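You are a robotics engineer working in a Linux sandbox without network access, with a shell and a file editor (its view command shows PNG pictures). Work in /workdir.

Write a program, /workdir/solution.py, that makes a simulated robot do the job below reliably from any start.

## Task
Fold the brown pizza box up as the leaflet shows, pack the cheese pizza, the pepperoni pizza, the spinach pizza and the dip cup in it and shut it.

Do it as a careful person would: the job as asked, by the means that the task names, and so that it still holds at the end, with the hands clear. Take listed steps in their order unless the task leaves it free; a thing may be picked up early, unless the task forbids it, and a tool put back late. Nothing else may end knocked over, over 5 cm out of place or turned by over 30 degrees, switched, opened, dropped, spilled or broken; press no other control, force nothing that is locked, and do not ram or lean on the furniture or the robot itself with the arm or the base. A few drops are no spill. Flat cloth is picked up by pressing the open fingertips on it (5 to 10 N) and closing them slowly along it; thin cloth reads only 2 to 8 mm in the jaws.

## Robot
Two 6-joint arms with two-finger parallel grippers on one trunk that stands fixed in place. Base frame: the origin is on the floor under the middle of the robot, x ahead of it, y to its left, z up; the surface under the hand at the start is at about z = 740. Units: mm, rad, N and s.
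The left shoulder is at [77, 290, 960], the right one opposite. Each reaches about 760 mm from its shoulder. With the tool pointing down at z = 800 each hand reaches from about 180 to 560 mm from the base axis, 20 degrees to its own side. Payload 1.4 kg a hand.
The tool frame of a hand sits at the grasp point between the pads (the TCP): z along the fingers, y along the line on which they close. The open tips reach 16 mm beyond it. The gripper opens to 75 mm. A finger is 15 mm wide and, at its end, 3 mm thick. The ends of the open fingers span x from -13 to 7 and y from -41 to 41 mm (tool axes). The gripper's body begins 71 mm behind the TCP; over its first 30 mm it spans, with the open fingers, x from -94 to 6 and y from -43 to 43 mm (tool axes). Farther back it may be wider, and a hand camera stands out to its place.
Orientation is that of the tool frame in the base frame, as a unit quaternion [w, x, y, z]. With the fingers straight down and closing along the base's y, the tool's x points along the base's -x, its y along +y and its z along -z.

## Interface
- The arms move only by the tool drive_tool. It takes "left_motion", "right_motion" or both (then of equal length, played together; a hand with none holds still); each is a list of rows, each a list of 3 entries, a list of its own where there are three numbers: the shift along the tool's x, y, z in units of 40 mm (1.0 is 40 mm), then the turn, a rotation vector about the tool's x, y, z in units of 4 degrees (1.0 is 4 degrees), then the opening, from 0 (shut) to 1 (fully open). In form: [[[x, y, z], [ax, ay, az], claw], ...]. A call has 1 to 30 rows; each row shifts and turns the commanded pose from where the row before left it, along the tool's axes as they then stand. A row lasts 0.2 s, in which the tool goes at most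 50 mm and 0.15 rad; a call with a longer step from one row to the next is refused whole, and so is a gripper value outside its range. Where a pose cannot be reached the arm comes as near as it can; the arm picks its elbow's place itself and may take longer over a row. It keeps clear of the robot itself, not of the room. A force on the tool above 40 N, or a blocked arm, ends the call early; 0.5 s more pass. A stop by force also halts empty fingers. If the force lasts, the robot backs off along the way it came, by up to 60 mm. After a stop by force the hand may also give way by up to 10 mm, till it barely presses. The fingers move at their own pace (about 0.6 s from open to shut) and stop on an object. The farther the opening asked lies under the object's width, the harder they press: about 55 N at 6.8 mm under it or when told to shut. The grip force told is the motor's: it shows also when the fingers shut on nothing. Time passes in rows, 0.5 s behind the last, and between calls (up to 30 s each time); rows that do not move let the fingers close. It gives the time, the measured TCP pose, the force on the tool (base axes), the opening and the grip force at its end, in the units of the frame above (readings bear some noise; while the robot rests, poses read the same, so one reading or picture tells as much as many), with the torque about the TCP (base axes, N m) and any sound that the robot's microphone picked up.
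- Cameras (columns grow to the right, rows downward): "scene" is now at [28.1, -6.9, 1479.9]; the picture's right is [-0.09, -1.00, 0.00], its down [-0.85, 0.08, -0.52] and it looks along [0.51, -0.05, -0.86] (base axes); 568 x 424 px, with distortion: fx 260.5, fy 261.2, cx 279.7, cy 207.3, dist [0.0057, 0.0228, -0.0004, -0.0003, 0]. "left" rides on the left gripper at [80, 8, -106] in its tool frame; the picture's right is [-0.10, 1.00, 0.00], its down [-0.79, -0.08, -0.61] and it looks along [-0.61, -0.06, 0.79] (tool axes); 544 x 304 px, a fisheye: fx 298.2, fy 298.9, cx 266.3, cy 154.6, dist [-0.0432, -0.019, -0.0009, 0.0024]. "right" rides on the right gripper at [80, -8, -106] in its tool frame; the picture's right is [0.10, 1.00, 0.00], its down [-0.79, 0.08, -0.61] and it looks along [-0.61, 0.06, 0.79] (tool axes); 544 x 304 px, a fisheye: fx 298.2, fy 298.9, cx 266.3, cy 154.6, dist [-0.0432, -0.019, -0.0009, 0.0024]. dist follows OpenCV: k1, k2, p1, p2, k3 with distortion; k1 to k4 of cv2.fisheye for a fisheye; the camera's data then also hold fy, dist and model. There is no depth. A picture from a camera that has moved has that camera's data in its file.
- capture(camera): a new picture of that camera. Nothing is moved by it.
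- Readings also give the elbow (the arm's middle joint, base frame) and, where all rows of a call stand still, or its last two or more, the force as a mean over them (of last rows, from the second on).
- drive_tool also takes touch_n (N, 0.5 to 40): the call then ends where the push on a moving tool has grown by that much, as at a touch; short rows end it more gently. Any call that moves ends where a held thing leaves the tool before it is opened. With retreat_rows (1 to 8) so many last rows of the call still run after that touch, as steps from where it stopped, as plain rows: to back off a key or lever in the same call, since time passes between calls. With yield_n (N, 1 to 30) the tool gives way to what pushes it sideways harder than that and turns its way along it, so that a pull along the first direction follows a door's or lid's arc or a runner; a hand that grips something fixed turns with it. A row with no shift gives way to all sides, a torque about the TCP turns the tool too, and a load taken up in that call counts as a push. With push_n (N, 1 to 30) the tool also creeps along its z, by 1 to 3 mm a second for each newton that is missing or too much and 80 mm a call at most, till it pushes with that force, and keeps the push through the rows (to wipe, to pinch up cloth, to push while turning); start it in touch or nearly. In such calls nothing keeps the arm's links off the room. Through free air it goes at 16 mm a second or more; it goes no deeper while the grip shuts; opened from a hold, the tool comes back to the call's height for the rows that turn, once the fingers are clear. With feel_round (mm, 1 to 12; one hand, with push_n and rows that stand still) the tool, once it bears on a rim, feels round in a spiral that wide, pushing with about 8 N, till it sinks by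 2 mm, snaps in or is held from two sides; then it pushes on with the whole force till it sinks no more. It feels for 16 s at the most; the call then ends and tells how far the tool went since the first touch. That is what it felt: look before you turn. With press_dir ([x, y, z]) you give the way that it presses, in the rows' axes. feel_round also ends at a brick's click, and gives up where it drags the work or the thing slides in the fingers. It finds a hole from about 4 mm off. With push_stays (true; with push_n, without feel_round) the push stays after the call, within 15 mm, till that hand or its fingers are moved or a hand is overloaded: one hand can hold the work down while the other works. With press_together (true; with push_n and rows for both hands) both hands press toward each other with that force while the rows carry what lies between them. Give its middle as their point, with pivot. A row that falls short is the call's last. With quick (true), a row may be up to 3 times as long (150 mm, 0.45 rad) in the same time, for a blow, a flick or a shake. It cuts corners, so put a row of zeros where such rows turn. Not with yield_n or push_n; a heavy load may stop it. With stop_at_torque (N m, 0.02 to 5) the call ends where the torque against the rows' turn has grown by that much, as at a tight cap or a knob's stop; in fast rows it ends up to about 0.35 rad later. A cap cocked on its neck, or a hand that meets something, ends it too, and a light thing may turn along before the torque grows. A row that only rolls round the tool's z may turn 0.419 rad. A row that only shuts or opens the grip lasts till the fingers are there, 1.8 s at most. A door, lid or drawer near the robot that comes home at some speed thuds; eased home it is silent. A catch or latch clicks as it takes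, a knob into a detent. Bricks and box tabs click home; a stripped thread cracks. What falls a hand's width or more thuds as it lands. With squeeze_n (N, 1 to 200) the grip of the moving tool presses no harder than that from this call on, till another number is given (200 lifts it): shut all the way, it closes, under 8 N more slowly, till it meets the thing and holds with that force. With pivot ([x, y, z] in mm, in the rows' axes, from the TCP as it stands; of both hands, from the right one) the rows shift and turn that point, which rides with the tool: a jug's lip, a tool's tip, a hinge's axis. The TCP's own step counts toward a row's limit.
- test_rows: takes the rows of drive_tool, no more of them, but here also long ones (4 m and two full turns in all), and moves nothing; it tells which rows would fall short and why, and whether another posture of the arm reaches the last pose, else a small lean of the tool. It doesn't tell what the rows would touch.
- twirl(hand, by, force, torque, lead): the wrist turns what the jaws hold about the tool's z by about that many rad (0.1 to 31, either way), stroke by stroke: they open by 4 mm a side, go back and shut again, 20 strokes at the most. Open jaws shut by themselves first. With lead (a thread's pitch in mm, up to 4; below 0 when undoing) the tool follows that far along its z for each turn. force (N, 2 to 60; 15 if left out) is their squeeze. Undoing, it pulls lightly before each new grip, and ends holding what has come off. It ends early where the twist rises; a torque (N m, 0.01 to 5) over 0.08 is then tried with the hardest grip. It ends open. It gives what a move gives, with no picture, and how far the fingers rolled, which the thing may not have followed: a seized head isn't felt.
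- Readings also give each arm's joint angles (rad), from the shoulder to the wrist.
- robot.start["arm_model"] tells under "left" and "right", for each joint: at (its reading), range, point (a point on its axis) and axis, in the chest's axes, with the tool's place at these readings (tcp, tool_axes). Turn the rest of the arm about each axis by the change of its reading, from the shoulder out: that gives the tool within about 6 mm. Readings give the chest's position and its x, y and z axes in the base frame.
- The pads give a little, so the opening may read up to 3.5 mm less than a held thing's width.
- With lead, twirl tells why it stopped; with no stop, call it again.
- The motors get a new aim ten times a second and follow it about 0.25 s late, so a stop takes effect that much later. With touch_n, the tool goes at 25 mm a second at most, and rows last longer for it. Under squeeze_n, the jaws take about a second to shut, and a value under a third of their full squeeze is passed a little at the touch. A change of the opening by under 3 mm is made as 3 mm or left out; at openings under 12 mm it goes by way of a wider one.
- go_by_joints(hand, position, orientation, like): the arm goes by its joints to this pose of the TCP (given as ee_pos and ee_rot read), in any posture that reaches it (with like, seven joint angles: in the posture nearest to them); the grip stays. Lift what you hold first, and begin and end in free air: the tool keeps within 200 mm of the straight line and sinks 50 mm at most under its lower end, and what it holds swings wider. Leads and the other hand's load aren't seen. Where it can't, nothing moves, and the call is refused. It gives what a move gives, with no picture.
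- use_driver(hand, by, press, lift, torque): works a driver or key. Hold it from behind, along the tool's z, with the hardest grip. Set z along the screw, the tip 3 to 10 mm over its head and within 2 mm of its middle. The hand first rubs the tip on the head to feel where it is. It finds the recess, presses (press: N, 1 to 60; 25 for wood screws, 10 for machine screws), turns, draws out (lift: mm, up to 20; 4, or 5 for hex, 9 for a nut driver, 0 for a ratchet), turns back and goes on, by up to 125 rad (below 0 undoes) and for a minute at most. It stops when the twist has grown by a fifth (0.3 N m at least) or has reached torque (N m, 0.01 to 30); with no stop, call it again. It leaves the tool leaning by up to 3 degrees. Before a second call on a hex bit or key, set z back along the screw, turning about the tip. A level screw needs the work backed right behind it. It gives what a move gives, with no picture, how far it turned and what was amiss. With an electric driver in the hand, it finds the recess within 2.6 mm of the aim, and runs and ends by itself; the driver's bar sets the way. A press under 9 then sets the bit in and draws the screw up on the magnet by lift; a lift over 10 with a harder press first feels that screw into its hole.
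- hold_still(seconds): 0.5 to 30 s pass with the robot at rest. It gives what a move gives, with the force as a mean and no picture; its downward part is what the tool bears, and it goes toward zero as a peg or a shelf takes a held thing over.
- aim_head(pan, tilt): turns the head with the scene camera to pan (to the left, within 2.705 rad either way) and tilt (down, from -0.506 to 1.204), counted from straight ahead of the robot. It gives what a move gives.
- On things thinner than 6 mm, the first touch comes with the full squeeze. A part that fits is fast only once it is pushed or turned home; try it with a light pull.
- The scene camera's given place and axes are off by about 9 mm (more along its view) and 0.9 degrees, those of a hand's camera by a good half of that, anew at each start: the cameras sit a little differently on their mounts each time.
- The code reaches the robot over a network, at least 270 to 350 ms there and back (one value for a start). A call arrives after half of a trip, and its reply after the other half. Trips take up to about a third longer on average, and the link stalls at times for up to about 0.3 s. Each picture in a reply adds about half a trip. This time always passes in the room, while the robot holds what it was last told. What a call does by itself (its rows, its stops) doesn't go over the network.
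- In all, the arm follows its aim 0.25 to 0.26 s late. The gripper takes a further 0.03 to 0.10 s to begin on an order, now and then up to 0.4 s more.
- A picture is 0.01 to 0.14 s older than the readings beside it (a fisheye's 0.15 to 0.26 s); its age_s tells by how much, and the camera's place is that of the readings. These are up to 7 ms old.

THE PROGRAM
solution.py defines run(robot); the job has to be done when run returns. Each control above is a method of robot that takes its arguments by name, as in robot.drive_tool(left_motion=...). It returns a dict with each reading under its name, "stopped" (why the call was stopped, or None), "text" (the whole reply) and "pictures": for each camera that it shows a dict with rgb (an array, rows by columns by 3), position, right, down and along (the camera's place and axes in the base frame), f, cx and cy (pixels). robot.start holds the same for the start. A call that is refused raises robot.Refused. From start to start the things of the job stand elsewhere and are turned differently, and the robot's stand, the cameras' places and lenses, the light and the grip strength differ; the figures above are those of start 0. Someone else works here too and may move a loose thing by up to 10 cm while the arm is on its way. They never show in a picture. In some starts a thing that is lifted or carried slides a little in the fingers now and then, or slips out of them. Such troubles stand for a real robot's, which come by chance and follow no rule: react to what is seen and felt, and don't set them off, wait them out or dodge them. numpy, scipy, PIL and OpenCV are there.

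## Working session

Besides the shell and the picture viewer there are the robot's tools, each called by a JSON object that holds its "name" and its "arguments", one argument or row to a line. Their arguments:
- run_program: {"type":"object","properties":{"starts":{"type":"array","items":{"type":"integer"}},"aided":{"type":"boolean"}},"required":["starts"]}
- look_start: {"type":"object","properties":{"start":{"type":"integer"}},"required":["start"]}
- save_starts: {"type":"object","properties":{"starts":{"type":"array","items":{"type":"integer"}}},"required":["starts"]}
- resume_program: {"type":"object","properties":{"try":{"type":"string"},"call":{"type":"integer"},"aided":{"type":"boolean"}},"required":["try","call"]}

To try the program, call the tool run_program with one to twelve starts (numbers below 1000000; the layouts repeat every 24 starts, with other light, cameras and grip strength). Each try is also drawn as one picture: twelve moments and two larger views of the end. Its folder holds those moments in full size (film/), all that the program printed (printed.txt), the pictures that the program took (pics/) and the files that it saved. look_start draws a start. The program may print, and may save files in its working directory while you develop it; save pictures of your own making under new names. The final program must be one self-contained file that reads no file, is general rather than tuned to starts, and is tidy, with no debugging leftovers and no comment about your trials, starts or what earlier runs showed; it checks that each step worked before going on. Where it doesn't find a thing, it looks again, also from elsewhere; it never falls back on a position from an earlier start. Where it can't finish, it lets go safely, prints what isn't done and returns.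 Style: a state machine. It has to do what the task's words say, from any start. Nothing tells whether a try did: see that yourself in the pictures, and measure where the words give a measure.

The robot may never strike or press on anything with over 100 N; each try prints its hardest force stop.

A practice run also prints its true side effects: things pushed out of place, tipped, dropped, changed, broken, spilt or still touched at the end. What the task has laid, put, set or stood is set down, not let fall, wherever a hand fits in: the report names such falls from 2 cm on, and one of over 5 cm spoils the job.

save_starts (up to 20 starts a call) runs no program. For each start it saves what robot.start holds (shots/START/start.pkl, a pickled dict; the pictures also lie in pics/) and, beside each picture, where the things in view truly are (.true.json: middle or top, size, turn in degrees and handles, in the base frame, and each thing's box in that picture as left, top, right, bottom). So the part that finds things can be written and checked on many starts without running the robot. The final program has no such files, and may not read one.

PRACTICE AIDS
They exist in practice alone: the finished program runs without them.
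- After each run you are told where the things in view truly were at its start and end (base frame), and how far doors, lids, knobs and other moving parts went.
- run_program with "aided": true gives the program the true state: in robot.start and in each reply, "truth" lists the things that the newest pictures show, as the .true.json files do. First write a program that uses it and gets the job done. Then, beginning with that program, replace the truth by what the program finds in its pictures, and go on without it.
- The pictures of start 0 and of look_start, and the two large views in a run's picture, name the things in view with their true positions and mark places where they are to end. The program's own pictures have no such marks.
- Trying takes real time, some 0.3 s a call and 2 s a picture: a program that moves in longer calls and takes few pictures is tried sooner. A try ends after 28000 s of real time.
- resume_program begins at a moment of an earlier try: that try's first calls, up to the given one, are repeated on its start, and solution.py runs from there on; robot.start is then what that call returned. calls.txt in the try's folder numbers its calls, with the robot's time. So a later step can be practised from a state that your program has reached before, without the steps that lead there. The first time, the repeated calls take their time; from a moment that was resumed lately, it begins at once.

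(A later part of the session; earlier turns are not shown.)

{"name": "run_program", "arguments": {
  "starts": [1200,1202,1205,1206,1208,1209,1211,1212,1214,1220,1222,1223],
  "aided": true
}}

```text
start 1200: the program ran to its end; ended at 1883 s after 611 calls; force stops 0; side effects: none; picture: runs/091_start1200/film.png
truly, at the start (base frame, mm): brown pizza box middle [489.0, -39.0, 741.0], turned 17.0 degrees; cheese pizza middle [430.0, 383.0, 760.0], turned -99.0 degrees; brown pizza box inside top [489.0, -37.0, 743.0], turned 17.0 degrees; pepperoni pizza middle [512.0, -386.0, 760.0], turned 147.0 degrees; spinach pizza middle [528.0, 368.0, 760.0], turned -19.0 degrees; dip cup middle [416.0, -415.0, 762.0], turned 107.0 degrees; brown pizza box left front ear middle [414.0, -189.0, 741.0], turned to -0.0 degrees (shut 90.0, open 0.0); brown pizza box left lid wing middle [318.0, 160.0, 741.0], turned to 0.0 degrees (shut 90.0, open 0.0); brown pizza box left back ear middle [344.0, 43.0, 741.0], turned to 0.0 degrees (shut 90.0, open 0.0); brown pizza box left side middle [378.0, -72.0, 741.0], turned to 0.0 degrees (shut 90.0, open 0.0); brown pizza box lid middle [420.0, 187.0, 741.0], turned to 0.0 degrees (shut 90.0, open 0.0); brown pizza box back wall middle [454.0, 77.0, 741.0], turned to -0.0 degrees (shut 90.0, open 0.0); brown pizza box front wall middle [524.0, -154.0, 741.0], turned to -0.0 degrees (shut 90.0, open 0.0); brown pizza box wall top middle [532.0, -181.0, 741.0], turned to -0.0 degrees (shut 90.0, open 0.0); brown pizza box inner wall middle [540.0, -206.0, 741.0], turned to 0.0 degrees (shut 90.0, open 0.0); brown pizza box lid flap middle [388.0, 294.0, 741.0], turned to 0.0 degrees (shut 90.0, open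 0.0)
truly, at the end (base frame, mm): brown pizza box middle [396.0, -95.0, 741.0], turned 1.0 degrees; cheese pizza middle [354.0, -53.0, 751.0], turned -145.0 degrees; brown pizza box inside top [396.0, -93.0, 743.0], turned 1.0 degrees; pepperoni pizza middle [353.0, -133.0, 751.0], turned -159.0 degrees; spinach pizza middle [436.0, -52.0, 751.0], turned -127.0 degrees; dip cup middle [437.0, -130.0, 753.0], turned -108.0 degrees; serving board middle [464.0, -400.0, 746.0], turned 107.0 degrees; serving board middle [479.0, 376.0, 746.0], turned -99.0 degrees; brown pizza box wall top middle [397.0, -188.0, 790.0], turned to 89.9 degrees (shut 90.0, open 0.0); brown pizza box front wall middle [397.0, -192.0, 766.0], turned to 89.4 degrees (shut 90.0, open 0.0); brown pizza box inner wall middle [397.0, -185.0, 766.0], turned to 89.3 degrees (shut 90.0, open 0.0); brown pizza box lid flap middle [397.0, -180.0, 768.0], turned to 86.4 degrees (shut 90.0, open 0.0)
truly, parts that move: brown pizza box left front ear turns from 90 (shut) to 0 (open) degrees: -0 at the start, -50.2 to 147.9 on the way, 89.6 at the end; brown pizza box left lid wing turns from 90 (shut) to 0 (open) degrees: 0 at the start, 0 to 159.4 on the way, 95.1 at the end; brown pizza box left back ear turns from 90 (shut) to 0 (open) degrees: 0 at the start, -50.2 to 147.3 on the way, 89.4 at the end; brown pizza box left side turns from 90 (shut) to 0 (open) degrees: 0 at the start, 0 to 152.1 on the way, 89.3 at the end; brown pizza box lid turns from 90 (shut) to 0 (open) degrees: 0 at the start, -1.5 to 93.3 on the way, 93.3 at the end; brown pizza box back wall turns from 90 (shut) to 0 (open) degrees: -0 at the start, -1.1 to 90.6 on the way, 87.4 at the end; brown pizza box front wall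 turns from 90 (shut) to 0 (open) degrees: -0 at the start, -0 to 90.6 on the way, 89.4 at the end; brown pizza box wall top turns from 90 (shut) to 0 (open) degrees: -0 at the start, -0 to 98.5 on the way, 89.9 at the end
[6 calibrate] [47 shift] [66 side] got 94/94 -38/-38 -38/-38
[107 side] got 92/91 -27/-27 -26/-27
[139 ear] got 88/87 93/92
[170 ear] got 87/86 91/91
[200 front] got 52/52 60/56 0/2
[236 tuck] #248 heard: click, click
got 91/89 73/90 95/89
[265 ear] got 87/85
[295 ear] got 88/88
[324 wing] got 94/94
[361 wing] got 97/96
[395 flap] got 58/57
[428 pack] [456 pack] [477 pack] [499 pack] [520 lid] got 39/40 2/0
[554 shut] got 95/87 83/90 54/89
[596 press_lid] got 95/87 85/93 63/86
[611 finish] The box is folded, packed and shut.
[611 None]

start 1202: the program ran to its end; ended at 1918 s after 619 calls; force stops 0; side effects: none; picture: runs/091_start1202/film.png
truly, at the start (base frame, mm): brown pizza box middle [403.0, -132.0, 741.0], turned 5.0 degrees; cheese pizza middle [681.0, 343.0, 760.0], turned 105.0 degrees; brown pizza box inside top [403.0, -131.0, 743.0], turned 5.0 degrees; pepperoni pizza middle [583.0, -446.0, 760.0], turned 89.0 degrees; spinach pizza middle [584.0, 317.0, 760.0], turned -175.0 degrees; dip cup middle [507.0, -380.0, 762.0], turned 49.0 degrees; brown pizza box front wall middle [414.0, -253.0, 741.0], turned to -0.0 degrees (shut 90.0, open 0.0); brown pizza box wall top middle [416.0, -280.0, 741.0], turned to -0.0 degrees (shut 90.0, open 0.0); brown pizza box inner wall middle [419.0, -307.0, 741.0], turned to 0.0 degrees (shut 90.0, open 0.0); brown pizza box left front ear middle [299.0, -264.0, 741.0], turned to -0.0 degrees (shut 90.0, open 0.0); brown pizza box left side middle [288.0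, -142.0, 741.0], turned to 0.0 degrees (shut 90.0, open 0.0); brown pizza box right front ear middle [529.0, -244.0, 741.0], turned to -0.0 degrees (shut 90.0, open 0.0); brown pizza box right side middle [519.0, -122.0, 741.0], turned to 0.0 degrees (shut 90.0, open 0.0); serving board middle [545.0, -413.0, 746.0], turned 49.0 degrees; brown pizza box back wall middle [393.0, -12.0, 741.0], turned to -0.0 degrees (shut 90.0, open 0.0); brown pizza box lid flap middle [373.0, 214.0, 741.0], turned to 0.0 degrees (shut 90.0, open 0.0)
truly, at the end (base frame, mm): brown pizza box middle [419.0, -86.0, 741.0], turned 0.0 degrees; cheese pizza middle [455.0, -45.0, 751.0], turned 31.0 degrees; brown pizza box inside top [419.0, -84.0, 743.0], turned 0.0 degrees; pepperoni pizza middle [454.0, -123.0, 751.0], turned 66.0 degrees; spinach pizza middle [371.0, -42.0, 751.0], turned 150.0 degrees; dip cup middle [370.0, -123.0, 753.0], turned 104.0 degrees; serving board middle [545.0, -413.0, 746.0], turned 49.0 degrees; brown pizza box wall top middle [419.0, -179.0, 790.0], turned to 88.6 degrees (shut 90.0, open 0.0); brown pizza box front wall middle [419.0, -183.0, 766.0], turned to 89.4 degrees (shut 90.0, open 0.0); brown pizza box inner wall middle [419.0, -176.0, 766.0], turned to 90.6 degrees (shut 90.0, open 0.0); brown pizza box lid flap middle [419.0, -171.0, 768.0], turned to 86.5 degrees (shut 90.0, open 0.0); serving board middle [632.0, 330.0, 746.0], turned 105.0 degrees
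truly, parts that move: brown pizza box front wall turns from 90 (shut) to 0 (open) degrees: -0 at the start, -0 to 90.6 on the way, 89.4 at the end; brown pizza box wall top turns from 90 (shut) to 0 (open) degrees: -0 at the start, -0 to 98 on the way, 88.6 at the end; brown pizza box inner wall turns from 90 (shut) to 0 (open) degrees: 0 at the start, 0 to 110.6 on the way, 90.6 at the end; brown pizza box left front ear turns from 90 (shut) to 0 (open) degrees: -0 at the start, -50.6 to 146.6 on the way, 89.6 at the end; brown pizza box left side turns from 90 (shut) to 0 (open) degrees: 0 at the start, 0 to 152.2 on the way, 89.3 at the end; brown pizza box right front ear turns from 90 (shut) to 0 (open) degrees: -0 at the start, -69.6 to 145.5 on the way, 89.6 at the end; brown pizza box right side turns from 90 (shut) to 0 (open) degrees: 0 at the start, 0 to 158 on the way, 89.3 at the end; brown pizza box back wall turns from 90 (shut) to 0 (open) degrees: -0 at the start, -0.3 to 90.6 on the way, 87.4 at the end
[6 calibrate] [47 shift] [67 side] got 95/94 -38/-39 -39/-39
[104 side] got 91/91 -27/-27 -27/-27
[144 ear] got 87/86 93/92
[175 ear] got 86/85 92/91
[205 front] got 53/52 60/56 1/2
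[243 tuck] #258 heard: click, click
got 93/89 78/89 95/90
[275 ear] got 89/88
[302 ear] got 91/89
[330 wing] got 90/89
[369 wing] got 94/91
[407 flap] got 59/58
[443 pack] [465 pack] [486 pack] [508 pack] [528 lid] got 37/39 3/0
[564 shut] got 95/87 88/93 53/86
[604 press_lid] got 87/87 95/93 53/86
[619 finish] The box is folded, packed and shut.
[619 None]

start 1205: the program ran to its end; ended at 1904 s after 617 calls; force stops 0; side effects: none; picture: runs/091_start1205/film.png
truly, at the start (base frame, mm): brown pizza box middle [475.0, -179.0, 741.0], turned -4.0 degrees; cheese pizza middle [622.0, 470.0, 760.0], turned -140.0 degrees; brown pizza box inside top [475.0, -178.0, 743.0], turned -4.0 degrees; pepperoni pizza middle [465.0, -477.0, 760.0], turned -20.0 degrees; spinach pizza middle [686.0, 393.0, 760.0], turned -60.0 degrees; dip cup middle [552.0, -427.0, 762.0], turned -60.0 degrees; brown pizza box left side middle [359.0, -170.0, 741.0], turned to 0.0 degrees (shut 90.0, open 0.0); brown pizza box left front ear middle [350.0, -293.0, 741.0], turned to -0.0 degrees (shut 90.0, open 0.0); brown pizza box left lid wing middle [388.0, 68.0, 741.0], turned to 0.0 degrees (shut 90.0, open 0.0); brown pizza box left back ear middle [369.0, -51.0, 741.0], turned to 0.0 degrees (shut 90.0, open 0.0); brown pizza box front wall middle [465.0, -300.0, 741.0], turned to -0.0 degrees (shut 90.0, open 0.0); brown pizza box wall top middle [463.0, -327.0, 741.0], turned to -0.0 degrees (shut 90.0, open 0.0); brown pizza box back wall middle [484.0, -59.0, 741.0], turned to -0.0 degrees (shut 90.0, open 0.0); brown pizza box inner wall middle [461.0, -354.0, 741.0], turned to 0.0 degrees (shut 90.0, open 0.0); brown pizza box lid middle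 [493.0, 56.0, 741.0], turned to 0.0 degrees (shut 90.0, open 0.0); brown pizza box right side middle [590.0, -188.0, 741.0], turned to 0.0 degrees (shut 90.0, open 0.0)
truly, at the end (base frame, mm): brown pizza box middle [446.0, -95.0, 741.0], turned -1.0 degrees; serving board middle [508.0, -452.0, 746.0], turned -60.0 degrees; serving board middle [654.0, 431.0, 746.0], turned -140.0 degrees; brown pizza box wall top middle [445.0, -188.0, 790.0], turned to 85.3 degrees (shut 90.0, open 0.0); brown pizza box front wall middle [445.0, -191.0, 766.0], turned to 89.4 degrees (shut 90.0, open 0.0); brown pizza box inner wall middle [445.0, -184.0, 766.0], turned to 93.8 degrees (shut 90.0, open 0.0); brown pizza box lid flap middle [445.0, -180.0, 770.0], turned to 86.9 degrees (shut 90.0, open 0.0)
truly, parts that move: brown pizza box left side turns from 90 (shut) to 0 (open) degrees: 0 at the start, 0 to 153.1 on the way, 89.2 at the end; brown pizza box left front ear turns from 90 (shut) to 0 (open) degrees: -0 at the start, -53.8 to 146.8 on the way, 89.6 at the end; brown pizza box left lid wing turns from 90 (shut) to 0 (open) degrees: 0 at the start, 0 to 154.5 on the way, 92 at the end; brown pizza box left back ear turns from 90 (shut) to 0 (open) degrees: 0 at the start, -53.7 to 148.4 on the way, 89.4 at the end; brown pizza box front wall turns from 90 (shut) to 0 (open) degrees: -0 at the start, -0.1 to 90.6 on the way, 89.4 at the end; brown pizza box wall top turns from 90 (shut) to 0 (open) degrees: -0 at the start, -0 to 98.3 on the way, 85.3 at the end; brown pizza box back wall turns from 90 (shut) to 0 (open) degrees: -0 at the start, -0.2 to 90.5 on the way, 87.4 at the end; brown pizza box inner wall turns from 90 (shut) to 0 (open) degrees: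 0 at the start, 0 to 110.6 on the way, 93.8 at the end
[6 calibrate] [47 shift] [66 side] got 95/95 -42/-41 -41/-41
[105 side] got 92/91 -28/-29 -29/-29
[136 ear] got 95/94 91/92
[167 ear] got 88/85 94/92
[197 front] got 52/52 57/48 7/14
[232 tuck] #247 heard: click, click
got 90/89 73/85 91/94
[264 ear] got 89/88
[291 ear] got 89/89
[320 wing] got 96/97
[359 wing] got 95/92
[391 flap] got 62/61
[424 shift] [443 pack] [465 pack] [486 pack] [508 pack] [528 lid] got 39/38 4/4
[562 shut] got 91/87 89/93 111/87
[602 press_lid] got 85/87 95/93 112/87
[617 finish] The box is folded, packed and shut.
[617 None]

start 1206: the program ran to its end; ended at 2362 s after 799 calls; force stops 0; side effects: none; picture: runs/091_start1206/film.png
truly, at the start (base frame, mm): brown pizza box middle [503.0, -32.0, 741.0], turned -16.0 degrees; cheese pizza middle [511.0, 449.0, 760.0], turned 54.0 degrees; brown pizza box inside top [503.0, -30.0, 743.0], turned -16.0 degrees; pepperoni pizza middle [588.0, -313.0, 760.0], turned 142.0 degrees; spinach pizza middle [430.0, 508.0, 760.0], turned 134.0 degrees; dip cup middle [490.0, -334.0, 762.0], turned 102.0 degrees; brown pizza box left back ear middle [425.0, 115.0, 741.0], turned to 0.0 degrees (shut 90.0, open 0.0); brown pizza box left lid wing middle [467.0, 227.0, 741.0], turned to 0.0 degrees (shut 90.0, open 0.0); brown pizza box left side middle [392.0, 0.0, 741.0], turned to 0.0 degrees (shut 90.0, open 0.0); brown pizza box back wall middle [536.0, 84.0, 741.0], turned to -0.0 degrees (shut 90.0, open 0.0); brown pizza box lid middle [567.0, 195.0, 741.0], turned to 0.0 degrees (shut 90.0, open 0.0); serving board middle [539.0, -324.0, 746.0], turned 102.0 degrees; brown pizza box left front ear middle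 [358.0, -118.0, 741.0], turned to -0.0 degrees (shut 90.0, open 0.0); brown pizza box inner wall middle [455.0, -200.0, 741.0], turned to 0.0 degrees (shut 90.0, open 0.0); brown pizza box wall top middle [462.0, -174.0, 741.0], turned to -0.0 degrees (shut 90.0, open 0.0); brown pizza box lid flap middle [598.0, 302.0, 741.0], turned to 0.0 degrees (shut 90.0, open 0.0)
truly, at the end (base frame, mm): brown pizza box middle [435.0, -137.0, 741.0], turned 1.0 degrees; cheese pizza middle [395.0, -99.0, 751.0], turned 7.0 degrees; brown pizza box inside top [435.0, -136.0, 743.0], turned 1.0 degrees; pepperoni pizza middle [398.0, -176.0, 751.0], turned -88.0 degrees; spinach pizza middle [476.0, -96.0, 751.0], turned 58.0 degrees; dip cup middle [483.0, -181.0, 753.0], turned 64.0 degrees; serving board middle [471.0, 478.0, 746.0], turned 54.0 degrees; brown pizza box wall top middle [436.0, -231.0, 790.0], turned to 89.6 degrees (shut 90.0, open 0.0); serving board middle [539.0, -324.0, 746.0], turned 102.0 degrees; brown pizza box front wall middle [436.0, -234.0, 766.0], turned to 89.4 degrees (shut 90.0, open 0.0); brown pizza box inner wall middle [436.0, -227.0, 766.0], turned to 89.5 degrees (shut 90.0, open 0.0); brown pizza box lid flap middle [436.0, -223.0, 767.0], turned to 86.2 degrees (shut 90.0, open 0.0)
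truly, parts that move: brown pizza box left back ear turns from 90 (shut) to 0 (open) degrees: 0 at the start, -65.9 to 150.7 on the way, 89.4 at the end; brown pizza box left lid wing turns from 90 (shut) to 0 (open) degrees: 0 at the start, 0 to 158.6 on the way, 94.3 at the end; brown pizza box left side turns from 90 (shut) to 0 (open) degrees: 0 at the start, 0 to 156.8 on the way, 89.3 at the end; brown pizza box back wall turns from 90 (shut) to 0 (open) degrees: -0 at the start, -2.1 to 90.5 on the way, 87.4 at the end; brown pizza box lid turns from 90 (shut) to 0 (open) degrees: 0 at the start, 0 to 93.4 on the way, 93.4 at the end; brown pizza box left front ear turns from 90 (shut) to 0 (open) degrees: -0 at the start, -65.9 to 146.7 on the way, 89.6 at the end; brown pizza box inner wall turns from 90 (shut) to 0 (open) degrees: 0 at the start, 0 to 110.5 on the way, 89.5 at the end; brown pizza box wall top turns from 90 (shut) to 0 (open) degrees: -0 at the start, -0 to 98.4 on the way, 89.6 at the end
[6 calibrate] [47 shift] [68 side] make_fold: the finger has slipped off the card
got 4/3 0/0 1/0
[104 side] got 52/49 2/0 2/0
[143 side] got 95/96 -44/-43 -44/-43
[176 side] got 93/94 -36/-36 -35/-36
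[210 ear] got 96/92 90/92
[240 ear] got 90/85 95/92
[269 front] got 50/52 53/47 14/15
[307 shift] [327 tuck] #339 heard: click, click
got 89/89 77/90 90/89
[356 ear] make_fold: the box is not where it was
got -43/-43
[377 ear] got 84/83
[406 ear] got 91/90
[435 wing] got 93/93
[473 wing] got 97/95
[507 flap] got 65/64
[543 shift] [563 pack] pack: a move ended early: stopped in row 16 (left hand): the held thing left the tool; the commanded pose is now the measured one
[584 shift] [605 pack] [627 pack] [649 pack] [671 pack] [691 lid] got 37/41 15/9
[727 shut] inspect: the box is not found
got 85/87 95/93 115/86
[784 press_lid] got 84/87 97/93 114/86
[799 finish] The box is folded, packed and shut.
[799 None]

start 1208: the program ran to its end; ended at 2063 s after 664 calls; force stops 0; side effects: none; picture: runs/091_start1208/film.png
truly, at the start (base frame, mm): brown pizza box middle [393.0, -63.0, 741.0], turned -3.0 degrees; cheese pizza middle [529.0, 551.0, 760.0], turned 112.0 degrees; brown pizza box inside top [393.0, -61.0, 743.0], turned -3.0 degrees; pepperoni pizza middle [603.0, -350.0, 760.0], turned 156.0 degrees; spinach pizza middle [436.0, 514.0, 760.0], turned -168.0 degrees; dip cup middle [513.0, -394.0, 762.0], turned 116.0 degrees; brown pizza box left lid wing middle [302.0, 183.0, 741.0], turned to 0.0 degrees (shut 90.0, open 0.0); brown pizza box left back ear middle [285.0, 64.0, 741.0], turned to 0.0 degrees (shut 90.0, open 0.0); brown pizza box lid middle [407.0, 173.0, 741.0], turned to 0.0 degrees (shut 90.0, open 0.0); brown pizza box back wall middle [400.0, 58.0, 741.0], turned to -0.0 degrees (shut 90.0, open 0.0); brown pizza box lid flap middle [414.0, 284.0, 741.0], turned to 0.0 degrees (shut 90.0, open 0.0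); brown pizza box right lid wing middle [513.0, 170.0, 741.0], turned to 0.0 degrees (shut 90.0, open 0.0); brown pizza box left side middle [278.0, -56.0, 741.0], turned to 0.0 degrees (shut 90.0, open 0.0); brown pizza box right back ear middle [516.0, 51.0, 741.0], turned to 0.0 degrees (shut 90.0, open 0.0); brown pizza box inner wall middle [383.0, -237.0, 741.0], turned to 0.0 degrees (shut 90.0, open 0.0); brown pizza box wall top middle [384.0, -210.0, 741.0], turned to -0.0 degrees (shut 90.0, open 0.0)
truly, at the end (base frame, mm): brown pizza box middle [401.0, -102.0, 741.0], turned 1.0 degrees; serving board middle [482.0, 532.0, 746.0], turned 112.0 degrees; serving board middle [558.0, -372.0, 746.0], turned 116.0 degrees; brown pizza box wall top middle [403.0, -195.0, 790.0], turned to 89.7 degrees (shut 90.0, open 0.0); brown pizza box front wall middle [403.0, -199.0, 766.0], turned to 89.4 degrees (shut 90.0, open 0.0); brown pizza box inner wall middle [403.0, -192.0, 766.0], turned to 89.4 degrees (shut 90.0, open 0.0); brown pizza box lid flap middle [403.0, -187.0, 769.0], turned to 86.9 degrees (shut 90.0, open 0.0)
truly, parts that move: brown pizza box left lid wing turns from 90 (shut) to 0 (open) degrees: 0 at the start, 0 to 159 on the way, 94.6 at the end; brown pizza box left back ear turns from 90 (shut) to 0 (open) degrees: 0 at the start, -63.1 to 147.2 on the way, 89.4 at the end; brown pizza box lid turns from 90 (shut) to 0 (open) degrees: 0 at the start, -1.8 to 92.7 on the way, 92.7 at the end; brown pizza box back wall turns from 90 (shut) to 0 (open) degrees: -0 at the start, -2.4 to 90.6 on the way, 87.4 at the end; brown pizza box lid flap turns from 90 (shut) to 0 (open) degrees: 0 at the start, 0 to 105.7 on the way,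 86.9 at the end; brown pizza box right lid wing turns from 90 (shut) to 0 (open) degrees: 0 at the start, 0 to 152.9 on the way, 91.2 at the end; brown pizza box left side turns from 90 (shut) to 0 (open) degrees: 0 at the start, 0 to 156 on the way, 89.2 at the end; brown pizza box right back ear turns from 90 (shut) to 0 (open) degrees: 0 at the start, -71.6 to 149.7 on the way, 89.4 at the end
[6 calibrate] [47 shift] [68 side] got 96/95 -41/-40 -41/-40
[109 side] got 93/93 -35/-35 -34/-35
[143 ear] got 95/92 93/92
[174 ear] got 87/85 92/92
[204 front] got 52/52 60/57 2/2
[241 tuck] #254 heard: click, click
got 91/89 83/90 87/90
[271 ear] got 82/81
[299 ear] got 92/89
[326 ear] got 90/88
[354 wing] got 92/92
[393 wing] make_fold: the finger has slipped off the card
got 4/0
[419 wing] got 98/95
[452 flap] got 64/62
[487 pack] [509 pack] [530 pack] [552 pack] [572 lid] got 38/40 2/0
[608 shut] got 90/87 88/91 118/88
[649 press_lid] got 87/87 93/93 106/87
[664 finish] The box is folded, packed and shut.
[664 None]

start 1209: the program ran to its end; ended at 1995 s after 645 calls; force stops 0; side effects: none; picture: runs/091_start1209/film.png
truly, at the start (base frame, mm): brown pizza box middle [472.0, 31.0, 741.0], turned 20.0 degrees; cheese pizza middle [572.0, 441.0, 760.0], turned 1.0 degrees; brown pizza box inside top [472.0, 33.0, 743.0], turned 20.0 degrees; pepperoni pizza middle [467.0, -396.0, 760.0], turned -89.0 degrees; spinach pizza middle [569.0, 541.0, 760.0], turned 81.0 degrees; dip cup middle [545.0, -459.0, 762.0], turned -129.0 degrees; brown pizza box lid middle [393.0, 254.0, 741.0], turned to -0.0 degrees (shut 90.0, open 0.0); brown pizza box left lid wing middle [292.0, 221.0, 741.0], turned to 0.0 degrees (shut 90.0, open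 0.0); brown pizza box back wall middle [432.0, 145.0, 741.0], turned to -0.0 degrees (shut 90.0, open 0.0); brown pizza box left back ear middle [323.0, 106.0, 741.0], turned to 0.0 degrees (shut 90.0, open 0.0); brown pizza box lid flap middle [355.0, 358.0, 741.0], turned to 0.0 degrees (shut 90.0, open 0.0); brown pizza box right lid wing middle [491.0, 292.0, 741.0], turned to 0.0 degrees (shut 90.0, open 0.0); brown pizza box right back ear middle [541.0, 183.0, 741.0], turned to 0.0 degrees (shut 90.0, open 0.0); brown pizza box left front ear middle [405.0, -123.0, 741.0], turned to -0.0 degrees (shut 90.0, open 0.0); brown pizza box left side middle [363.0, -8.0, 741.0], turned to 0.0 degrees (shut 90.0, open 0.0); brown pizza box right side middle [581.0, 70.0, 741.0], turned to 0.0 degrees (shut 90.0, open 0.0)
truly, at the end (base frame, mm): serving board middle [506.0, -428.0, 746.0], turned -129.0 degrees; serving board middle [571.0, 491.0, 746.0], turned 1.0 degrees; brown pizza box wall top middle [444.0, -186.0, 790.0], turned to 89.0 degrees (shut 90.0, open 0.0); brown pizza box front wall middle [444.0, -189.0, 766.0], turned to 89.4 degrees (shut 90.0, open 0.0); brown pizza box inner wall middle [444.0, -182.0, 766.0], turned to 90.2 degrees (shut 90.0, open 0.0)
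truly, parts that move: brown pizza box lid turns from 90 (shut) to 0 (open) degrees: -0 at the start, -1.7 to 94.4 on the way, 94.4 at the end; brown pizza box left lid wing turns from 90 (shut) to 0 (open) degrees: 0 at the start, 0 to 158 on the way, 93.9 at the end; brown pizza box back wall turns from 90 (shut) to 0 (open) degrees: -0 at the start, -0.2 to 90.9 on the way, 87.5 at the end; brown pizza box left back ear turns from 90 (shut) to 0 (open) degrees: 0 at the start, -70.5 to 149 on the way, 89.4 at the end; brown pizza box lid flap turns from 90 (shut) to 0 (open) degrees: 0 at the start, 0 to 103.6 on the way, 85.3 at the end; brown pizza box right lid wing turns from 90 (shut) to 0 (open) degrees: 0 at the start, 0 to 156.9 on the way, 93.5 at the end; brown pizza box right back ear turns from 90 (shut) to 0 (open) degrees: 0 at the start, -67.5 to 148.2 on the way, 89.4 at the end; brown pizza box left front ear turns from 90 (shut) to 0 (open) degrees: -0 at the start, -70.5 to 147.3 on the way, 89.6 at the end
[6 calibrate] [47 shift] [67 shift] [87 side] got 95/94 -39/-37 -35/-37
[128 side] got 95/94 -44/-40 -38/-40
[163 ear] got 88/87 92/92
[192 ear] got 87/85 92/92
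[223 front] got 55/52 55/57 2/2
[258 tuck] #272 heard: click, click
got 93/89 83/89 89/90
[289 ear] got 87/88
[316 ear] got 89/88
[345 wing] got 94/94
[387 wing] got 96/95
[419 flap] got 61/60
[453 shift] [471 pack] [493 pack] [514 pack] [536 pack] [556 lid] got 37/40 3/0
[590 shut] got 84/88 98/94 88/85
[630 press_lid] got 87/88 94/94 114/85
[645 finish] The box is folded, packed and shut.
[645 None]

start 1211: the program ran to its end; ended at 1921 s after 619 calls; force stops 0; side effects: none; picture: runs/091_start1211/film.png
truly, at the start (base frame, mm): brown pizza box middle [413.0, -70.0, 741.0], turned 4.0 degrees; cheese pizza middle [599.0, 459.0, 760.0], turned 46.0 degrees; brown pizza box inside top [413.0, -68.0, 743.0], turned 4.0 degrees; pepperoni pizza middle [579.0, -386.0, 760.0], turned 114.0 degrees; spinach pizza middle [527.0, 529.0, 760.0], turned 126.0 degrees; dip cup middle [483.0, -358.0, 762.0], turned 74.0 degrees; brown pizza box left front ear middle [306.0, -200.0, 741.0], turned to -0.0 degrees (shut 90.0, open 0.0); brown pizza box left side middle [298.0, -77.0, 741.0], turned to 0.0 degrees (shut 90.0, open 0.0); brown pizza box front wall middle [421.0, -191.0, 741.0], turned to -0.0 degrees (shut 90.0, open 0.0); brown pizza box wall top middle [423.0, -218.0, 741.0], turned to -0.0 degrees (shut 90.0, open 0.0); brown pizza box inner wall middle [425.0, -245.0, 741.0], turned to 0.0 degrees (shut 90.0, open 0.0); serving board middle [563.0, 494.0, 746.0], turned 46.0 degrees; brown pizza box left back ear middle [290.0, 42.0, 741.0], turned to 0.0 degrees (shut 90.0, open 0.0); brown pizza box lid flap middle [391.0, 277.0, 741.0], turned to 0.0 degrees (shut 90.0, open 0.0); brown pizza box back wall middle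 [406.0, 50.0, 741.0], turned to -0.0 degrees (shut 90.0, open 0.0); brown pizza box right front ear middle [537.0, -185.0, 741.0], turned to -0.0 degrees (shut 90.0, open 0.0)
truly, at the end (base frame, mm): brown pizza box middle [389.0, -93.0, 741.0], turned 1.0 degrees; cheese pizza middle [429.0, -47.0, 751.0], turned 32.0 degrees; brown pizza box inside top [389.0, -92.0, 743.0], turned 1.0 degrees; pepperoni pizza middle [346.0, -132.0, 751.0], turned -99.0 degrees; spinach pizza middle [345.0, -50.0, 751.0], turned 125.0 degrees; dip cup middle [429.0, -132.0, 753.0], turned -148.0 degrees; serving board middle [563.0, 494.0, 746.0], turned 46.0 degrees; serving board middle [531.0, -372.0, 746.0], turned 74.0 degrees; brown pizza box wall top middle [390.0, -187.0, 790.0], turned to 81.1 degrees (shut 90.0, open 0.0); brown pizza box front wall middle [390.0, -190.0, 766.0], turned to 89.5 degrees (shut 90.0, open 0.0); brown pizza box inner wall middle [390.0, -183.0, 767.0], turned to 98.0 degrees (shut 90.0, open 0.0); brown pizza box lid flap middle [390.0, -179.0, 766.0], turned to 86.0 degrees (shut 90.0, open 0.0)
truly, parts that move: brown pizza box left front ear turns from 90 (shut) to 0 (open) degrees: -0 at the start, -54.1 to 149.3 on the way, 89.6 at the end; brown pizza box left side turns from 90 (shut) to 0 (open) degrees: 0 at the start, 0 to 153.2 on the way, 89.4 at the end; brown pizza box front wall turns from 90 (shut) to 0 (open) degrees: -0 at the start, -0 to 90.6 on the way, 89.5 at the end; brown pizza box wall top turns from 90 (shut) to 0 (open) degrees: -0 at the start, -0 to 98.6 on the way, 81.1 at the end; brown pizza box inner wall turns from 90 (shut) to 0 (open) degrees: 0 at the start, 0 to 101.1 on the way, 98 at the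 end; brown pizza box left back ear turns from 90 (shut) to 0 (open) degrees: 0 at the start, -54 to 148.4 on the way, 89.4 at the end; brown pizza box lid flap turns from 90 (shut) to 0 (open) degrees: 0 at the start, 0 to 103 on the way, 86 at the end; brown pizza box back wall turns from 90 (shut) to 0 (open) degrees: -0 at the start, -0.6 to 90.5 on the way, 87.5 at the end
[6 calibrate] [47 shift] [67 side] got 93/93 -35/-34 -34/-34
[107 side] got 91/92 -29/-29 -30/-29
[141 ear] got 91/87 93/92
[171 ear] got 88/86 92/92
[199 front] got 48/52 65/58 0/2
[235 tuck] #247 heard: click, click
got 88/90 81/81 95/98
[264 ear] got 85/83
[292 ear] got 89/89
[320 wing] got 95/94
[357 shift] [376 wing] got 97/96
[408 flap] got 59/58
[441 pack] [464 pack] [489 pack] [511 pack] [532 lid] got 40/41 8/6
[566 shut] got 89/87 91/92 53/87
[604 press_lid] got 87/88 94/94 116/86
[619 finish] The box is folded, packed and shut.
[619 None]

start 1212: the program ran to its end; ended at 2088 s after 680 calls; force stops 0; side effects: none; picture: runs/091_start1212/film.png
truly, at the start (base frame, mm): brown pizza box middle [496.0, 67.0, 741.0], turned 29.0 degrees; cheese pizza middle [571.0, 489.0, 760.0], turned 71.0 degrees; brown pizza box inside top [496.0, 69.0, 743.0], turned 29.0 degrees; pepperoni pizza middle [508.0, -423.0, 760.0], turned 3.0 degrees; spinach pizza middle [476.0, 521.0, 760.0], turned 151.0 degrees; dip cup middle [569.0, -343.0, 762.0], turned -37.0 degrees; brown pizza box lid middle [383.0, 275.0, 741.0], turned to 0.0 degrees (shut 90.0, open 0.0); brown pizza box left lid wing middle [289.0, 227.0, 741.0], turned to 0.0 degrees (shut 90.0, open 0.0); brown pizza box back wall middle [439.0, 173.0, 741.0], turned to -0.0 degrees (shut 90.0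, open 0.0); brown pizza box right lid wing middle [475.0, 328.0, 741.0], turned to 0.0 degrees (shut 90.0, open 0.0); brown pizza box lid flap middle [330.0, 372.0, 741.0], turned to 0.0 degrees (shut 90.0, open 0.0); brown pizza box left back ear middle [338.0, 117.0, 741.0], turned to 0.0 degrees (shut 90.0, open 0.0); brown pizza box right back ear middle [540.0, 228.0, 741.0], turned to 0.0 degrees (shut 90.0, open 0.0); brown pizza box left side middle [395.0, 12.0, 741.0], turned to 0.0 degrees (shut 90.0, open 0.0); brown pizza box right side middle [598.0, 122.0, 741.0], turned to 0.0 degrees (shut 90.0, open 0.0); serving board middle [539.0, -383.0, 746.0], turned -37.0 degrees
truly, at the end (base frame, mm): brown pizza box middle [402.0, -99.0, 741.0], turned 2.0 degrees; cheese pizza middle [440.0, -54.0, 751.0], turned 85.0 degrees; brown pizza box inside top [402.0, -97.0, 743.0], turned 2.0 degrees; pepperoni pizza middle [362.0, -138.0, 751.0], turned 55.0 degrees; spinach pizza middle [357.0, -58.0, 751.0], turned 120.0 degrees; dip cup middle [448.0, -133.0, 753.0], turned -8.0 degrees; serving board middle [523.0, 505.0, 746.0], turned 71.0 degrees; serving board middle [539.0, -383.0, 746.0], turned -37.0 degrees; brown pizza box left front ear middle [343.0, -195.0, 766.0], turned to 89.6 degrees (shut 90.0, open 0.0); brown pizza box wall top middle [406.0, -193.0, 790.0], turned to 87.8 degrees (shut 90.0, open 0.0); brown pizza box front wall middle [406.0, -196.0, 766.0], turned to 89.4 degrees (shut 90.0, open 0.0); brown pizza box inner wall middle [406.0, -189.0, 766.0], turned to 91.4 degrees (shut 90.0, open 0.0); brown pizza box lid flap middle [405.0, -184.0, 764.0], turned to 85.4 degrees (shut 90.0, open 0.0)
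truly, parts that move: brown pizza box lid turns from 90 (shut) to 0 (open) degrees: 0 at the start, -1.3 to 94.3 on the way, 94.3 at the end; brown pizza box left lid wing turns from 90 (shut) to 0 (open) degrees: 0 at the start, 0 to 155.5 on the way, 92.9 at the end; brown pizza box back wall turns from 90 (shut) to 0 (open) degrees: -0 at the start, -2 to 90.6 on the way, 87.5 at the end; brown pizza box right lid wing turns from 90 (shut) to 0 (open) degrees: 0 at the start, 0 to 162.2 on the way, 96.9 at the end; brown pizza box lid flap turns from 90 (shut) to 0 (open) degrees: 0 at the start, 0 to 100.3 on the way, 85.4 at the end; brown pizza box left back ear turns from 90 (shut) to 0 (open) degrees: 0 at the start, -50.2 to 149 on the way, 89.4 at the end; brown pizza box right back ear turns from 90 (shut) to 0 (open) degrees: 0 at the start, -53.7 to 151.4 on the way, 89.4 at the end; brown pizza box left side turns from 90 (shut) to 0 (open) degrees: 0 at the start, 0 to 152.1 on the way, 89.5 at the end
[6 calibrate] [47 shift] [66 shift] [86 side] got 91/91 -25/-27 -27/-27
[127 side] got 91/91 -28/-27 -26/-27
[161 ear] got 89/88 90/91
[191 ear] got 90/85 92/91
[221 front] got 53/52 57/58 4/2
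[255 tuck] got 90/90 95/79 94/100
[285 seat] #291 heard: click, click
[296 ear] got 80/80
[324 ear] got 92/90
[352 ear] got 90/89
[382 wing] got 97/97
[419 shift] [439 wing] got 94/93
[472 flap] got 59/58
[508 pack] [530 pack] [551 pack] [573 pack] [593 lid] got 26/34 11/1
[629 shut] got 95/-99 89/94 48/85
[665 press_lid] got 95/-99 87/94 56/85
[680 finish] The box is folded, packed and shut.
[680 None]

start 1214: the program ran to its end; ended at 1922 s after 639 calls; force stops 0; side effects: none; picture: runs/091_start1214/film.png
truly, at the start (base frame, mm): brown pizza box middle [489.0, 6.0, 741.0], turned 20.0 degrees; cheese pizza middle [615.0, 368.0, 760.0], turned -171.0 degrees; brown pizza box inside top [488.0, 7.0, 743.0], turned 20.0 degrees; pepperoni pizza middle [544.0, -515.0, 760.0], turned 111.0 degrees; spinach pizza middle [631.0, 269.0, 760.0], turned -91.0 degrees; dip cup middle [449.0, -483.0, 762.0], turned 71.0 degrees; brown pizza box lid flap middle [370.0, 332.0, 741.0], turned to 0.0 degrees (shut 90.0, open 0.0); serving board middle [496.0, -499.0, 746.0], turned 71.0 degrees; brown pizza box left lid wing middle [307.0, 194.0, 741.0], turned to 0.0 degrees (shut 90.0, open 0.0); brown pizza box lid middle [408.0, 228.0, 741.0], turned to 0.0 degrees (shut 90.0, open 0.0); brown pizza box right lid wing middle [506.0, 267.0, 741.0], turned to 0.0 degrees (shut 90.0, open 0.0); brown pizza box left front ear middle [423.0, -149.0, 741.0], turned to -0.0 degrees (shut 90.0, open 0.0); brown pizza box back wall middle [447.0, 119.0, 741.0], turned to -0.0 degrees (shut 90.0, open 0.0); brown pizza box left back ear middle [339.0, 79.0, 741.0], turned to 0.0 degrees (shut 90.0, open 0.0); serving board middle [623.0,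 318.0, 746.0], turned -171.0 degrees
truly, at the end (base frame, mm): brown pizza box middle [389.0, -102.0, 741.0], turned -1.0 degrees; cheese pizza middle [435.0, -55.0, 751.0], turned -175.0 degrees; brown pizza box inside top [389.0, -100.0, 743.0], turned -1.0 degrees; dip cup middle [428.0, -137.0, 753.0], turned -133.0 degrees; serving board middle [496.0, -499.0, 746.0], turned 71.0 degrees; brown pizza box wall top middle [388.0, -195.0, 790.0], turned to 79.7 degrees (shut 90.0, open 0.0); brown pizza box front wall middle [388.0, -198.0, 766.0], turned to 89.5 degrees (shut 90.0, open 0.0); brown pizza box inner wall middle [388.0, -191.0, 767.0], turned to 99.3 degrees (shut 90.0, open 0.0); brown pizza box lid flap middle [388.0, -187.0, 774.0], turned to 88.1 degrees (shut 90.0, open 0.0); brown pizza box right front ear middle [450.0, -196.0, 766.0], turned to 89.6 degrees (shut 90.0, open 0.0); serving board middle [623.0, 318.0, 746.0], turned -171.0 degrees
truly, parts that move: brown pizza box lid flap turns from 90 (shut) to 0 (open) degrees: 0 at the start, 0 to 106 on the way, 88.1 at the end; brown pizza box left lid wing turns from 90 (shut) to 0 (open) degrees: 0 at the start, 0 to 160.6 on the way, 95.8 at the end; brown pizza box lid turns from 90 (shut) to 0 (open) degrees: 0 at the start, -1.5 to 91.3 on the way, 91.3 at the end; brown pizza box right lid wing turns from 90 (shut) to 0 (open) degrees: 0 at the start, 0 to 155.2 on the way, 92.4 at the end; brown pizza box left front ear turns from 90 (shut) to 0 (open) degrees: -0 at the start, -53.7 to 149.6 on the way, 89.6 at the end; brown pizza box back wall turns from 90 (shut) to 0 (open) degrees: -0 at the start, -0.3 to 90.5 on the way, 87.3 at the end; brown pizza box left back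 ear turns from 90 (shut) to 0 (open) degrees: 0 at the start, -53.6 to 148.4 on the way, 89.4 at the end; brown pizza box right back ear turns from 90 (shut) to 0 (open) degrees: 0 at the start, -68.5 to 143.4 on the way, 89.4 at the end
[6 calibrate] [48 shift] [68 shift] [89 side] got 94/94 -37/-38 -38/-38
[129 side] got 92/91 -32/-29 -29/-29
[162 ear] got 89/88 92/92
[190 ear] got 90/87 95/92
[222 front] got 52/52 56/54 0/2
[259 tuck] #273 heard: click, click
got 89/90 84/80 91/100
[288 ear] got 87/86
[318 ear] got 90/88
[347 wing] got 93/93
[385 wing] got 98/96
[417 flap] got 61/60
[452 pack] [474 pack] [499 pack] [521 pack] [542 lid] got 29/33 4/0
[580 shut] got 95/87 82/91 62/88
[624 press_lid] got 95/87 83/91 59/88
[639 finish] The box is folded, packed and shut.
[639 None]

start 1220: the program ran to its end; ended at 2117 s after 732 calls; force stops 0; side effects: none; picture: runs/091_start1220/film.png
truly, at the start (base frame, mm): brown pizza box middle [391.0, 47.0, 741.0], turned -150.0 degrees; cheese pizza middle [578.0, 297.0, 760.0], turned -74.0 degrees; brown pizza box inside top [392.0, 46.0, 743.0], turned -150.0 degrees; pepperoni pizza middle [604.0, -421.0, 760.0], turned 154.0 degrees; spinach pizza middle [674.0, 325.0, 760.0], turned 6.0 degrees; dip cup middle [513.0, -462.0, 762.0], turned 114.0 degrees; serving board middle [558.0, -442.0, 746.0], turned 114.0 degrees; brown pizza box inner wall middle [305.0, 200.0, 741.0], turned to 0.0 degrees (shut 90.0, open 0.0); brown pizza box left front ear middle [431.0, 211.0, 741.0], turned to -0.0 degrees (shut 90.0, open 0.0); brown pizza box wall top middle [318.0, 176.0, 741.0], turned to -0.0 degrees (shut 90.0, open 0.0); brown pizza box right lid wing middle [418.0, -213.0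, 741.0], turned to 0.0 degrees (shut 90.0, open 0.0); serving board middle [626.0, 311.0, 746.0], turned -74.0 degrees; brown pizza box front wall middle [332.0, 152.0, 741.0], turned to -0.0 degrees (shut 90.0, open 0.0); brown pizza box lid flap middle [563.0, -255.0, 741.0], turned to 0.0 degrees (shut 90.0, open 0.0)
truly, at the end (base frame, mm): brown pizza box middle [399.0, 88.0, 741.0], turned -179.0 degrees; cheese pizza middle [358.0, 117.0, 751.0], turned 146.0 degrees; brown pizza box inside top [399.0, 86.0, 743.0], turned -179.0 degrees; pepperoni pizza middle [436.0, 43.0, 751.0], turned 137.0 degrees; spinach pizza middle [615.0, 242.0, 755.0], turned 36.0 degrees; dip cup middle [513.0, -462.0, 762.0], turned 114.0 degrees; serving board middle [558.0, -442.0, 746.0], turned 114.0 degrees; brown pizza box lid flap middle [406.0, -248.0, 759.0], turned to 64.8 degrees (shut 90.0, open 0.0); brown pizza box wall top middle [397.0, 182.0, 790.0], turned to 88.9 degrees (shut 90.0, open 0.0); brown pizza box front wall middle [397.0, 185.0, 766.0], turned to 89.4 degrees (shut 90.0, open 0.0); brown pizza box inner wall middle [397.0, 178.0, 766.0], turned to 90.3 degrees (shut 90.0, open 0.0); brown pizza box left front ear middle [460.0, 183.0, 766.0], turned to 89.6 degrees (shut 90.0, open 0.0); brown pizza box right lid wing middle [320.0, -153.0, 760.0], turned to 99.0 degrees (shut 90.0, open 0.0); serving board middle [626.0, 311.0, 746.0], turned -74.0 degrees
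truly, parts that move: brown pizza box inner wall turns from 90 (shut) to 0 (open) degrees: 0 at the start, 0 to 110.6 on the way, 90.3 at the end; brown pizza box left front ear turns from 90 (shut) to 0 (open) degrees: -0 at the start, -68.9 to 148.6 on the way, 89.6 at the end; brown pizza box wall top turns from 90 (shut) to 0 (open) degrees: -0 at the start, -0 to 98.3 on the way, 88.9 at the end; brown pizza box right lid wing turns from 90 (shut) to 0 (open) degrees: 0 at the start, 0 to 164.8 on the way, 99 at the end; brown pizza box front wall turns from 90 (shut) to 0 (open) degrees: -0 at the start, -1.3 to 90.6 on the way, 89.4 at the end; brown pizza box lid flap turns from 90 (shut) to 0 (open) degrees: 0 at the start, 0 to 110.4 on the way, 64.8 at the end; brown pizza box left back ear turns from 90 (shut) to 0 (open) degrees: 0 at the start, -68.9 to 150.7 on the way, 89.1 at the end; brown pizza box left side turns from 90 (shut) to 0 (open) degrees: 0 at the start, 0 to 157.8 on the way, 89.1 at the end
[5 calibrate] [46 shift] [68 shift] [89 shift] [110 side] got 93/94 -38/-38 -39/-38
[152 shift] [173 side] got 89/89 -18/-18 -18/-18
[212 ear] got 96/92 92/92
[244 ear] got 88/85 90/89
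[275 front] got 49/52 62/46 3/14
[313 tuck] #328 heard: click, click
got 90/89 83/89 86/90
[345 ear] got 79/77
[373 ear] got 91/89
[401 shift] [423 ear] got 91/90
[453 wing] got 90/92
[489 wing] got 100/99
[528 flap] got 66/65
[563 pack] [588 pack] pack: the fingers have missed the pepperoni pizza
[607 pack] [629 pack] pack: a move ended early: stopped in row 10 (left hand): the held thing left the tool; the commanded pose is now the measured one
[650 pack] pack: the spinach pizza is not found
[660 pack] pack: the spinach pizza is not found
[673 pack] pack: the spinach pizza is not found
[683 pack] pack: the spinach pizza is not found
[693 pack] pack: the spinach pizza is not found
[706 pack] pack: the spinach pizza is not found
[716 pack] pack: the spinach pizza is not found
[726 give_up] Not finished: not packed: spinach pizza, dip cup; the box is not shut
[732 None]

start 1222: the program ran to its end; ended at 2079 s after 671 calls; force stops 0; side effects: none; picture: runs/091_start1222/film.png
truly, at the start (base frame, mm): brown pizza box middle [389.0, -41.0, 741.0], turned -6.0 degrees; cheese pizza middle [390.0, 484.0, 760.0], turned -13.0 degrees; brown pizza box inside top [390.0, -39.0, 743.0], turned -6.0 degrees; pepperoni pizza middle [436.0, -376.0, 760.0], turned -164.0 degrees; spinach pizza middle [413.0, 581.0, 760.0], turned 67.0 degrees; dip cup middle [396.0, -468.0, 762.0], turned 156.0 degrees; serving board middle [402.0, 532.0, 746.0], turned -13.0 degrees; serving board middle [416.0, -422.0, 746.0], turned 156.0 degrees; brown pizza box lid flap middle [424.0, 304.0, 741.0], turned to 0.0 degrees (shut 90.0, open 0.0); brown pizza box inner wall middle [372.0, -215.0, 741.0], turned to 0.0 degrees (shut 90.0, open 0.0);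 brown pizza box wall top middle [375.0, -189.0, 741.0], turned to -0.0 degrees (shut 90.0, open 0.0); brown pizza box left lid wing middle [308.0, 208.0, 741.0], turned to 0.0 degrees (shut 90.0, open 0.0); brown pizza box left front ear middle [262.0, -152.0, 741.0], turned to -0.0 degrees (shut 90.0, open 0.0); brown pizza box front wall middle [377.0, -161.0, 741.0], turned to -0.0 degrees (shut 90.0, open 0.0); brown pizza box lid middle [413.0, 194.0, 741.0], turned to 0.0 degrees (shut 90.0, open 0.0); brown pizza box right front ear middle [492.0, -174.0, 741.0], turned to -0.0 degrees (shut 90.0, open 0.0)
truly, at the end (base frame, mm): serving board middle [402.0, 532.0, 746.0], turned -13.0 degrees; serving board middle [416.0, -422.0, 746.0], turned 156.0 degrees; brown pizza box wall top middle [393.0, -178.0, 790.0], turned to 87.0 degrees (shut 90.0, open 0.0); brown pizza box front wall middle [393.0, -181.0, 766.0], turned to 89.4 degrees (shut 90.0, open 0.0); brown pizza box inner wall middle [393.0, -174.0, 766.0], turned to 92.1 degrees (shut 90.0, open 0.0); brown pizza box lid flap middle [393.0, -170.0, 770.0], turned to 87.0 degrees (shut 90.0, open 0.0)
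truly, parts that move: brown pizza box lid flap turns from 90 (shut) to 0 (open) degrees: 0 at the start, 0 to 105.2 on the way, 87 at the end; brown pizza box inner wall turns from 90 (shut) to 0 (open) degrees: 0 at the start, 0 to 110.8 on the way, 92.1 at the end; brown pizza box wall top turns from 90 (shut) to 0 (open) degrees: -0 at the start, -0 to 98.6 on the way, 87 at the end; brown pizza box left lid wing turns from 90 (shut) to 0 (open) degrees: 0 at the start, 0 to 152.3 on the way, 90.7 at the end; brown pizza box left front ear turns from 90 (shut) to 0 (open) degrees: -0 at the start, -55.7 to 149.1 on the way, 89.6 at the end; brown pizza box front wall turns from 90 (shut) to 0 (open) degrees: -0 at the start, -0 to 90.6 on the way, 89.4 at the end; brown pizza box lid turns from 90 (shut) to 0 (open) degrees: 0 at the start, -1.7 to 92.6 on the way, 92.6 at the end; brown pizza box right front ear turns from 90 (shut) to 0 (open) degrees: -0 at the start, -70.8 to 146.8 on the way, 89.6 at the end
[5 calibrate] [46 shift] [66 side] got 94/95 -40/-40 -39/-40
[107 side] got 91/92 -31/-30 -28/-30
[143 ear] got 96/92 92/92
[173 ear] got 90/87 92/92
[202 front] got 51/52 60/55 2/2
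[238 tuck] #254 heard: click, click
got 89/90 82/80 95/100
[269 ear] got 82/80
[298 ear] got 92/90
[326 shift] [347 ear] got 88/87
[377 wing] got 93/92
[419 wing] got 92/91
[457 flap] got 68/62
[493 pack] [515 pack] [536 pack] [559 pack] [580 lid] got 39/39 0/0
[615 shut] got 92/87 85/89 116/89
[656 press_lid] got 88/87 93/93 66/87
[671 finish] The box is folded, packed and shut.
[671 None]

start 1223: the program ran to its end; ended at 2188 s after 707 calls; force stops 0; side effects: none; picture: runs/091_start1223/film.png
truly, at the start (base frame, mm): brown pizza box middle [483.0, -64.0, 741.0], turned 13.0 degrees; cheese pizza middle [473.0, 388.0, 760.0], turned -70.0 degrees; brown pizza box inside top [483.0, -63.0, 743.0], turned 13.0 degrees; pepperoni pizza middle [441.0, -492.0, 760.0], turned -79.0 degrees; spinach pizza middle [567.0, 423.0, 760.0], turned 10.0 degrees; dip cup middle [528.0, -541.0, 762.0], turned -119.0 degrees; brown pizza box left lid wing middle [326.0, 145.0, 741.0], turned to 0.0 degrees (shut 90.0, open 0.0); brown pizza box left back ear middle [344.0, 27.0, 741.0], turned to 0.0 degrees (shut 90.0, open 0.0); brown pizza box lid middle [430.0, 166.0, 741.0], turned to 0.0 degrees (shut 90.0, open 0.0); brown pizza box back wall middle [456.0, 53.0, 741.0], turned to -0.0 degrees (shut 90.0, open 0.0); brown pizza box lid flap middle [405.0, 274.0, 741.0], turned to 0.0 degrees (shut 90.0, open 0.0); brown pizza box left front ear middle [398.0, -210.0, 741.0], turned to -0.0 degrees (shut 90.0, open 0.0); brown pizza box left side middle [370.0, -90.0, 741.0], turned to 0.0 degrees (shut 90.0, open 0.0); brown pizza box right lid wing middle [532.0, 193.0, 741.0], turned to 0.0 degrees (shut 90.0, open 0.0); brown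 pizza box right back ear middle [569.0, 79.0, 741.0], turned to 0.0 degrees (shut 90.0, open 0.0); brown pizza box front wall middle [510.0, -182.0, 741.0], turned to -0.0 degrees (shut 90.0, open 0.0)
truly, at the end (base frame, mm): brown pizza box middle [391.0, -91.0, 741.0], turned 0.0 degrees; serving board middle [485.0, -516.0, 746.0], turned -119.0 degrees; serving board middle [520.0, 405.0, 746.0], turned -70.0 degrees; brown pizza box wall top middle [392.0, -184.0, 790.0], turned to 89.2 degrees (shut 90.0, open 0.0); brown pizza box front wall middle [392.0, -188.0, 766.0], turned to 89.4 degrees (shut 90.0, open 0.0); brown pizza box inner wall middle [392.0, -180.0, 766.0], turned to 89.9 degrees (shut 90.0, open 0.0); brown pizza box lid flap middle [392.0, -176.0, 771.0], turned to 87.3 degrees (shut 90.0, open 0.0)
truly, parts that move: brown pizza box left lid wing turns from 90 (shut) to 0 (open) degrees: 0 at the start, 0 to 157.3 on the way, 93.7 at the end; brown pizza box left back ear turns from 90 (shut) to 0 (open) degrees: 0 at the start, -61.7 to 151.4 on the way, 89.4 at the end; brown pizza box lid turns from 90 (shut) to 0 (open) degrees: 0 at the start, -2.5 to 92.2 on the way, 92.2 at the end; brown pizza box back wall turns from 90 (shut) to 0 (open) degrees: -0 at the start, -0.4 to 90.6 on the way, 87.3 at the end; brown pizza box lid flap turns from 90 (shut) to 0 (open) degrees: 0 at the start, 0 to 115.1 on the way, 87.3 at the end; brown pizza box left front ear turns from 90 (shut) to 0 (open) degrees: -0 at the start, -61.7 to 148.7 on the way, 89.6 at the end; brown pizza box left side turns from 90 (shut) to 0 (open) degrees: 0 at the start, 0 to 155.5 on the way, 89.2 at the end; brown pizza box right lid wing turns from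 90 (shut) to 0 (open) degrees: 0 at the start, 0 to 155.7 on the way, 92.8 at the end
[6 calibrate] [47 shift] [69 side] got 91/91 -28/-28 -28/-28
[109 side] got 93/93 -36/-34 -35/-34
[143 ear] got 90/89 92/92
[175 ear] got 88/86 92/92
[209 front] got 52/52 55/56 5/2
[247 tuck] #264 heard: click, click
got 88/89 81/89 95/90
[281 ear] got 88/88
[311 shift] [332 ear] got 87/88
[360 ear] got 89/88
[389 wing] got 87/88
[428 wing] got 94/93
[456 wing] got 96/94
[489 flap] got 69/68
[523 pack] [551 pack] [573 pack] [595 pack] [616 lid] got 37/40 3/0
[651 shut] got 90/87 87/91 113/88
[692 press_lid] got 87/87 93/92 114/87
[707 finish] The box is folded, packed and shut.
[707 None]
```

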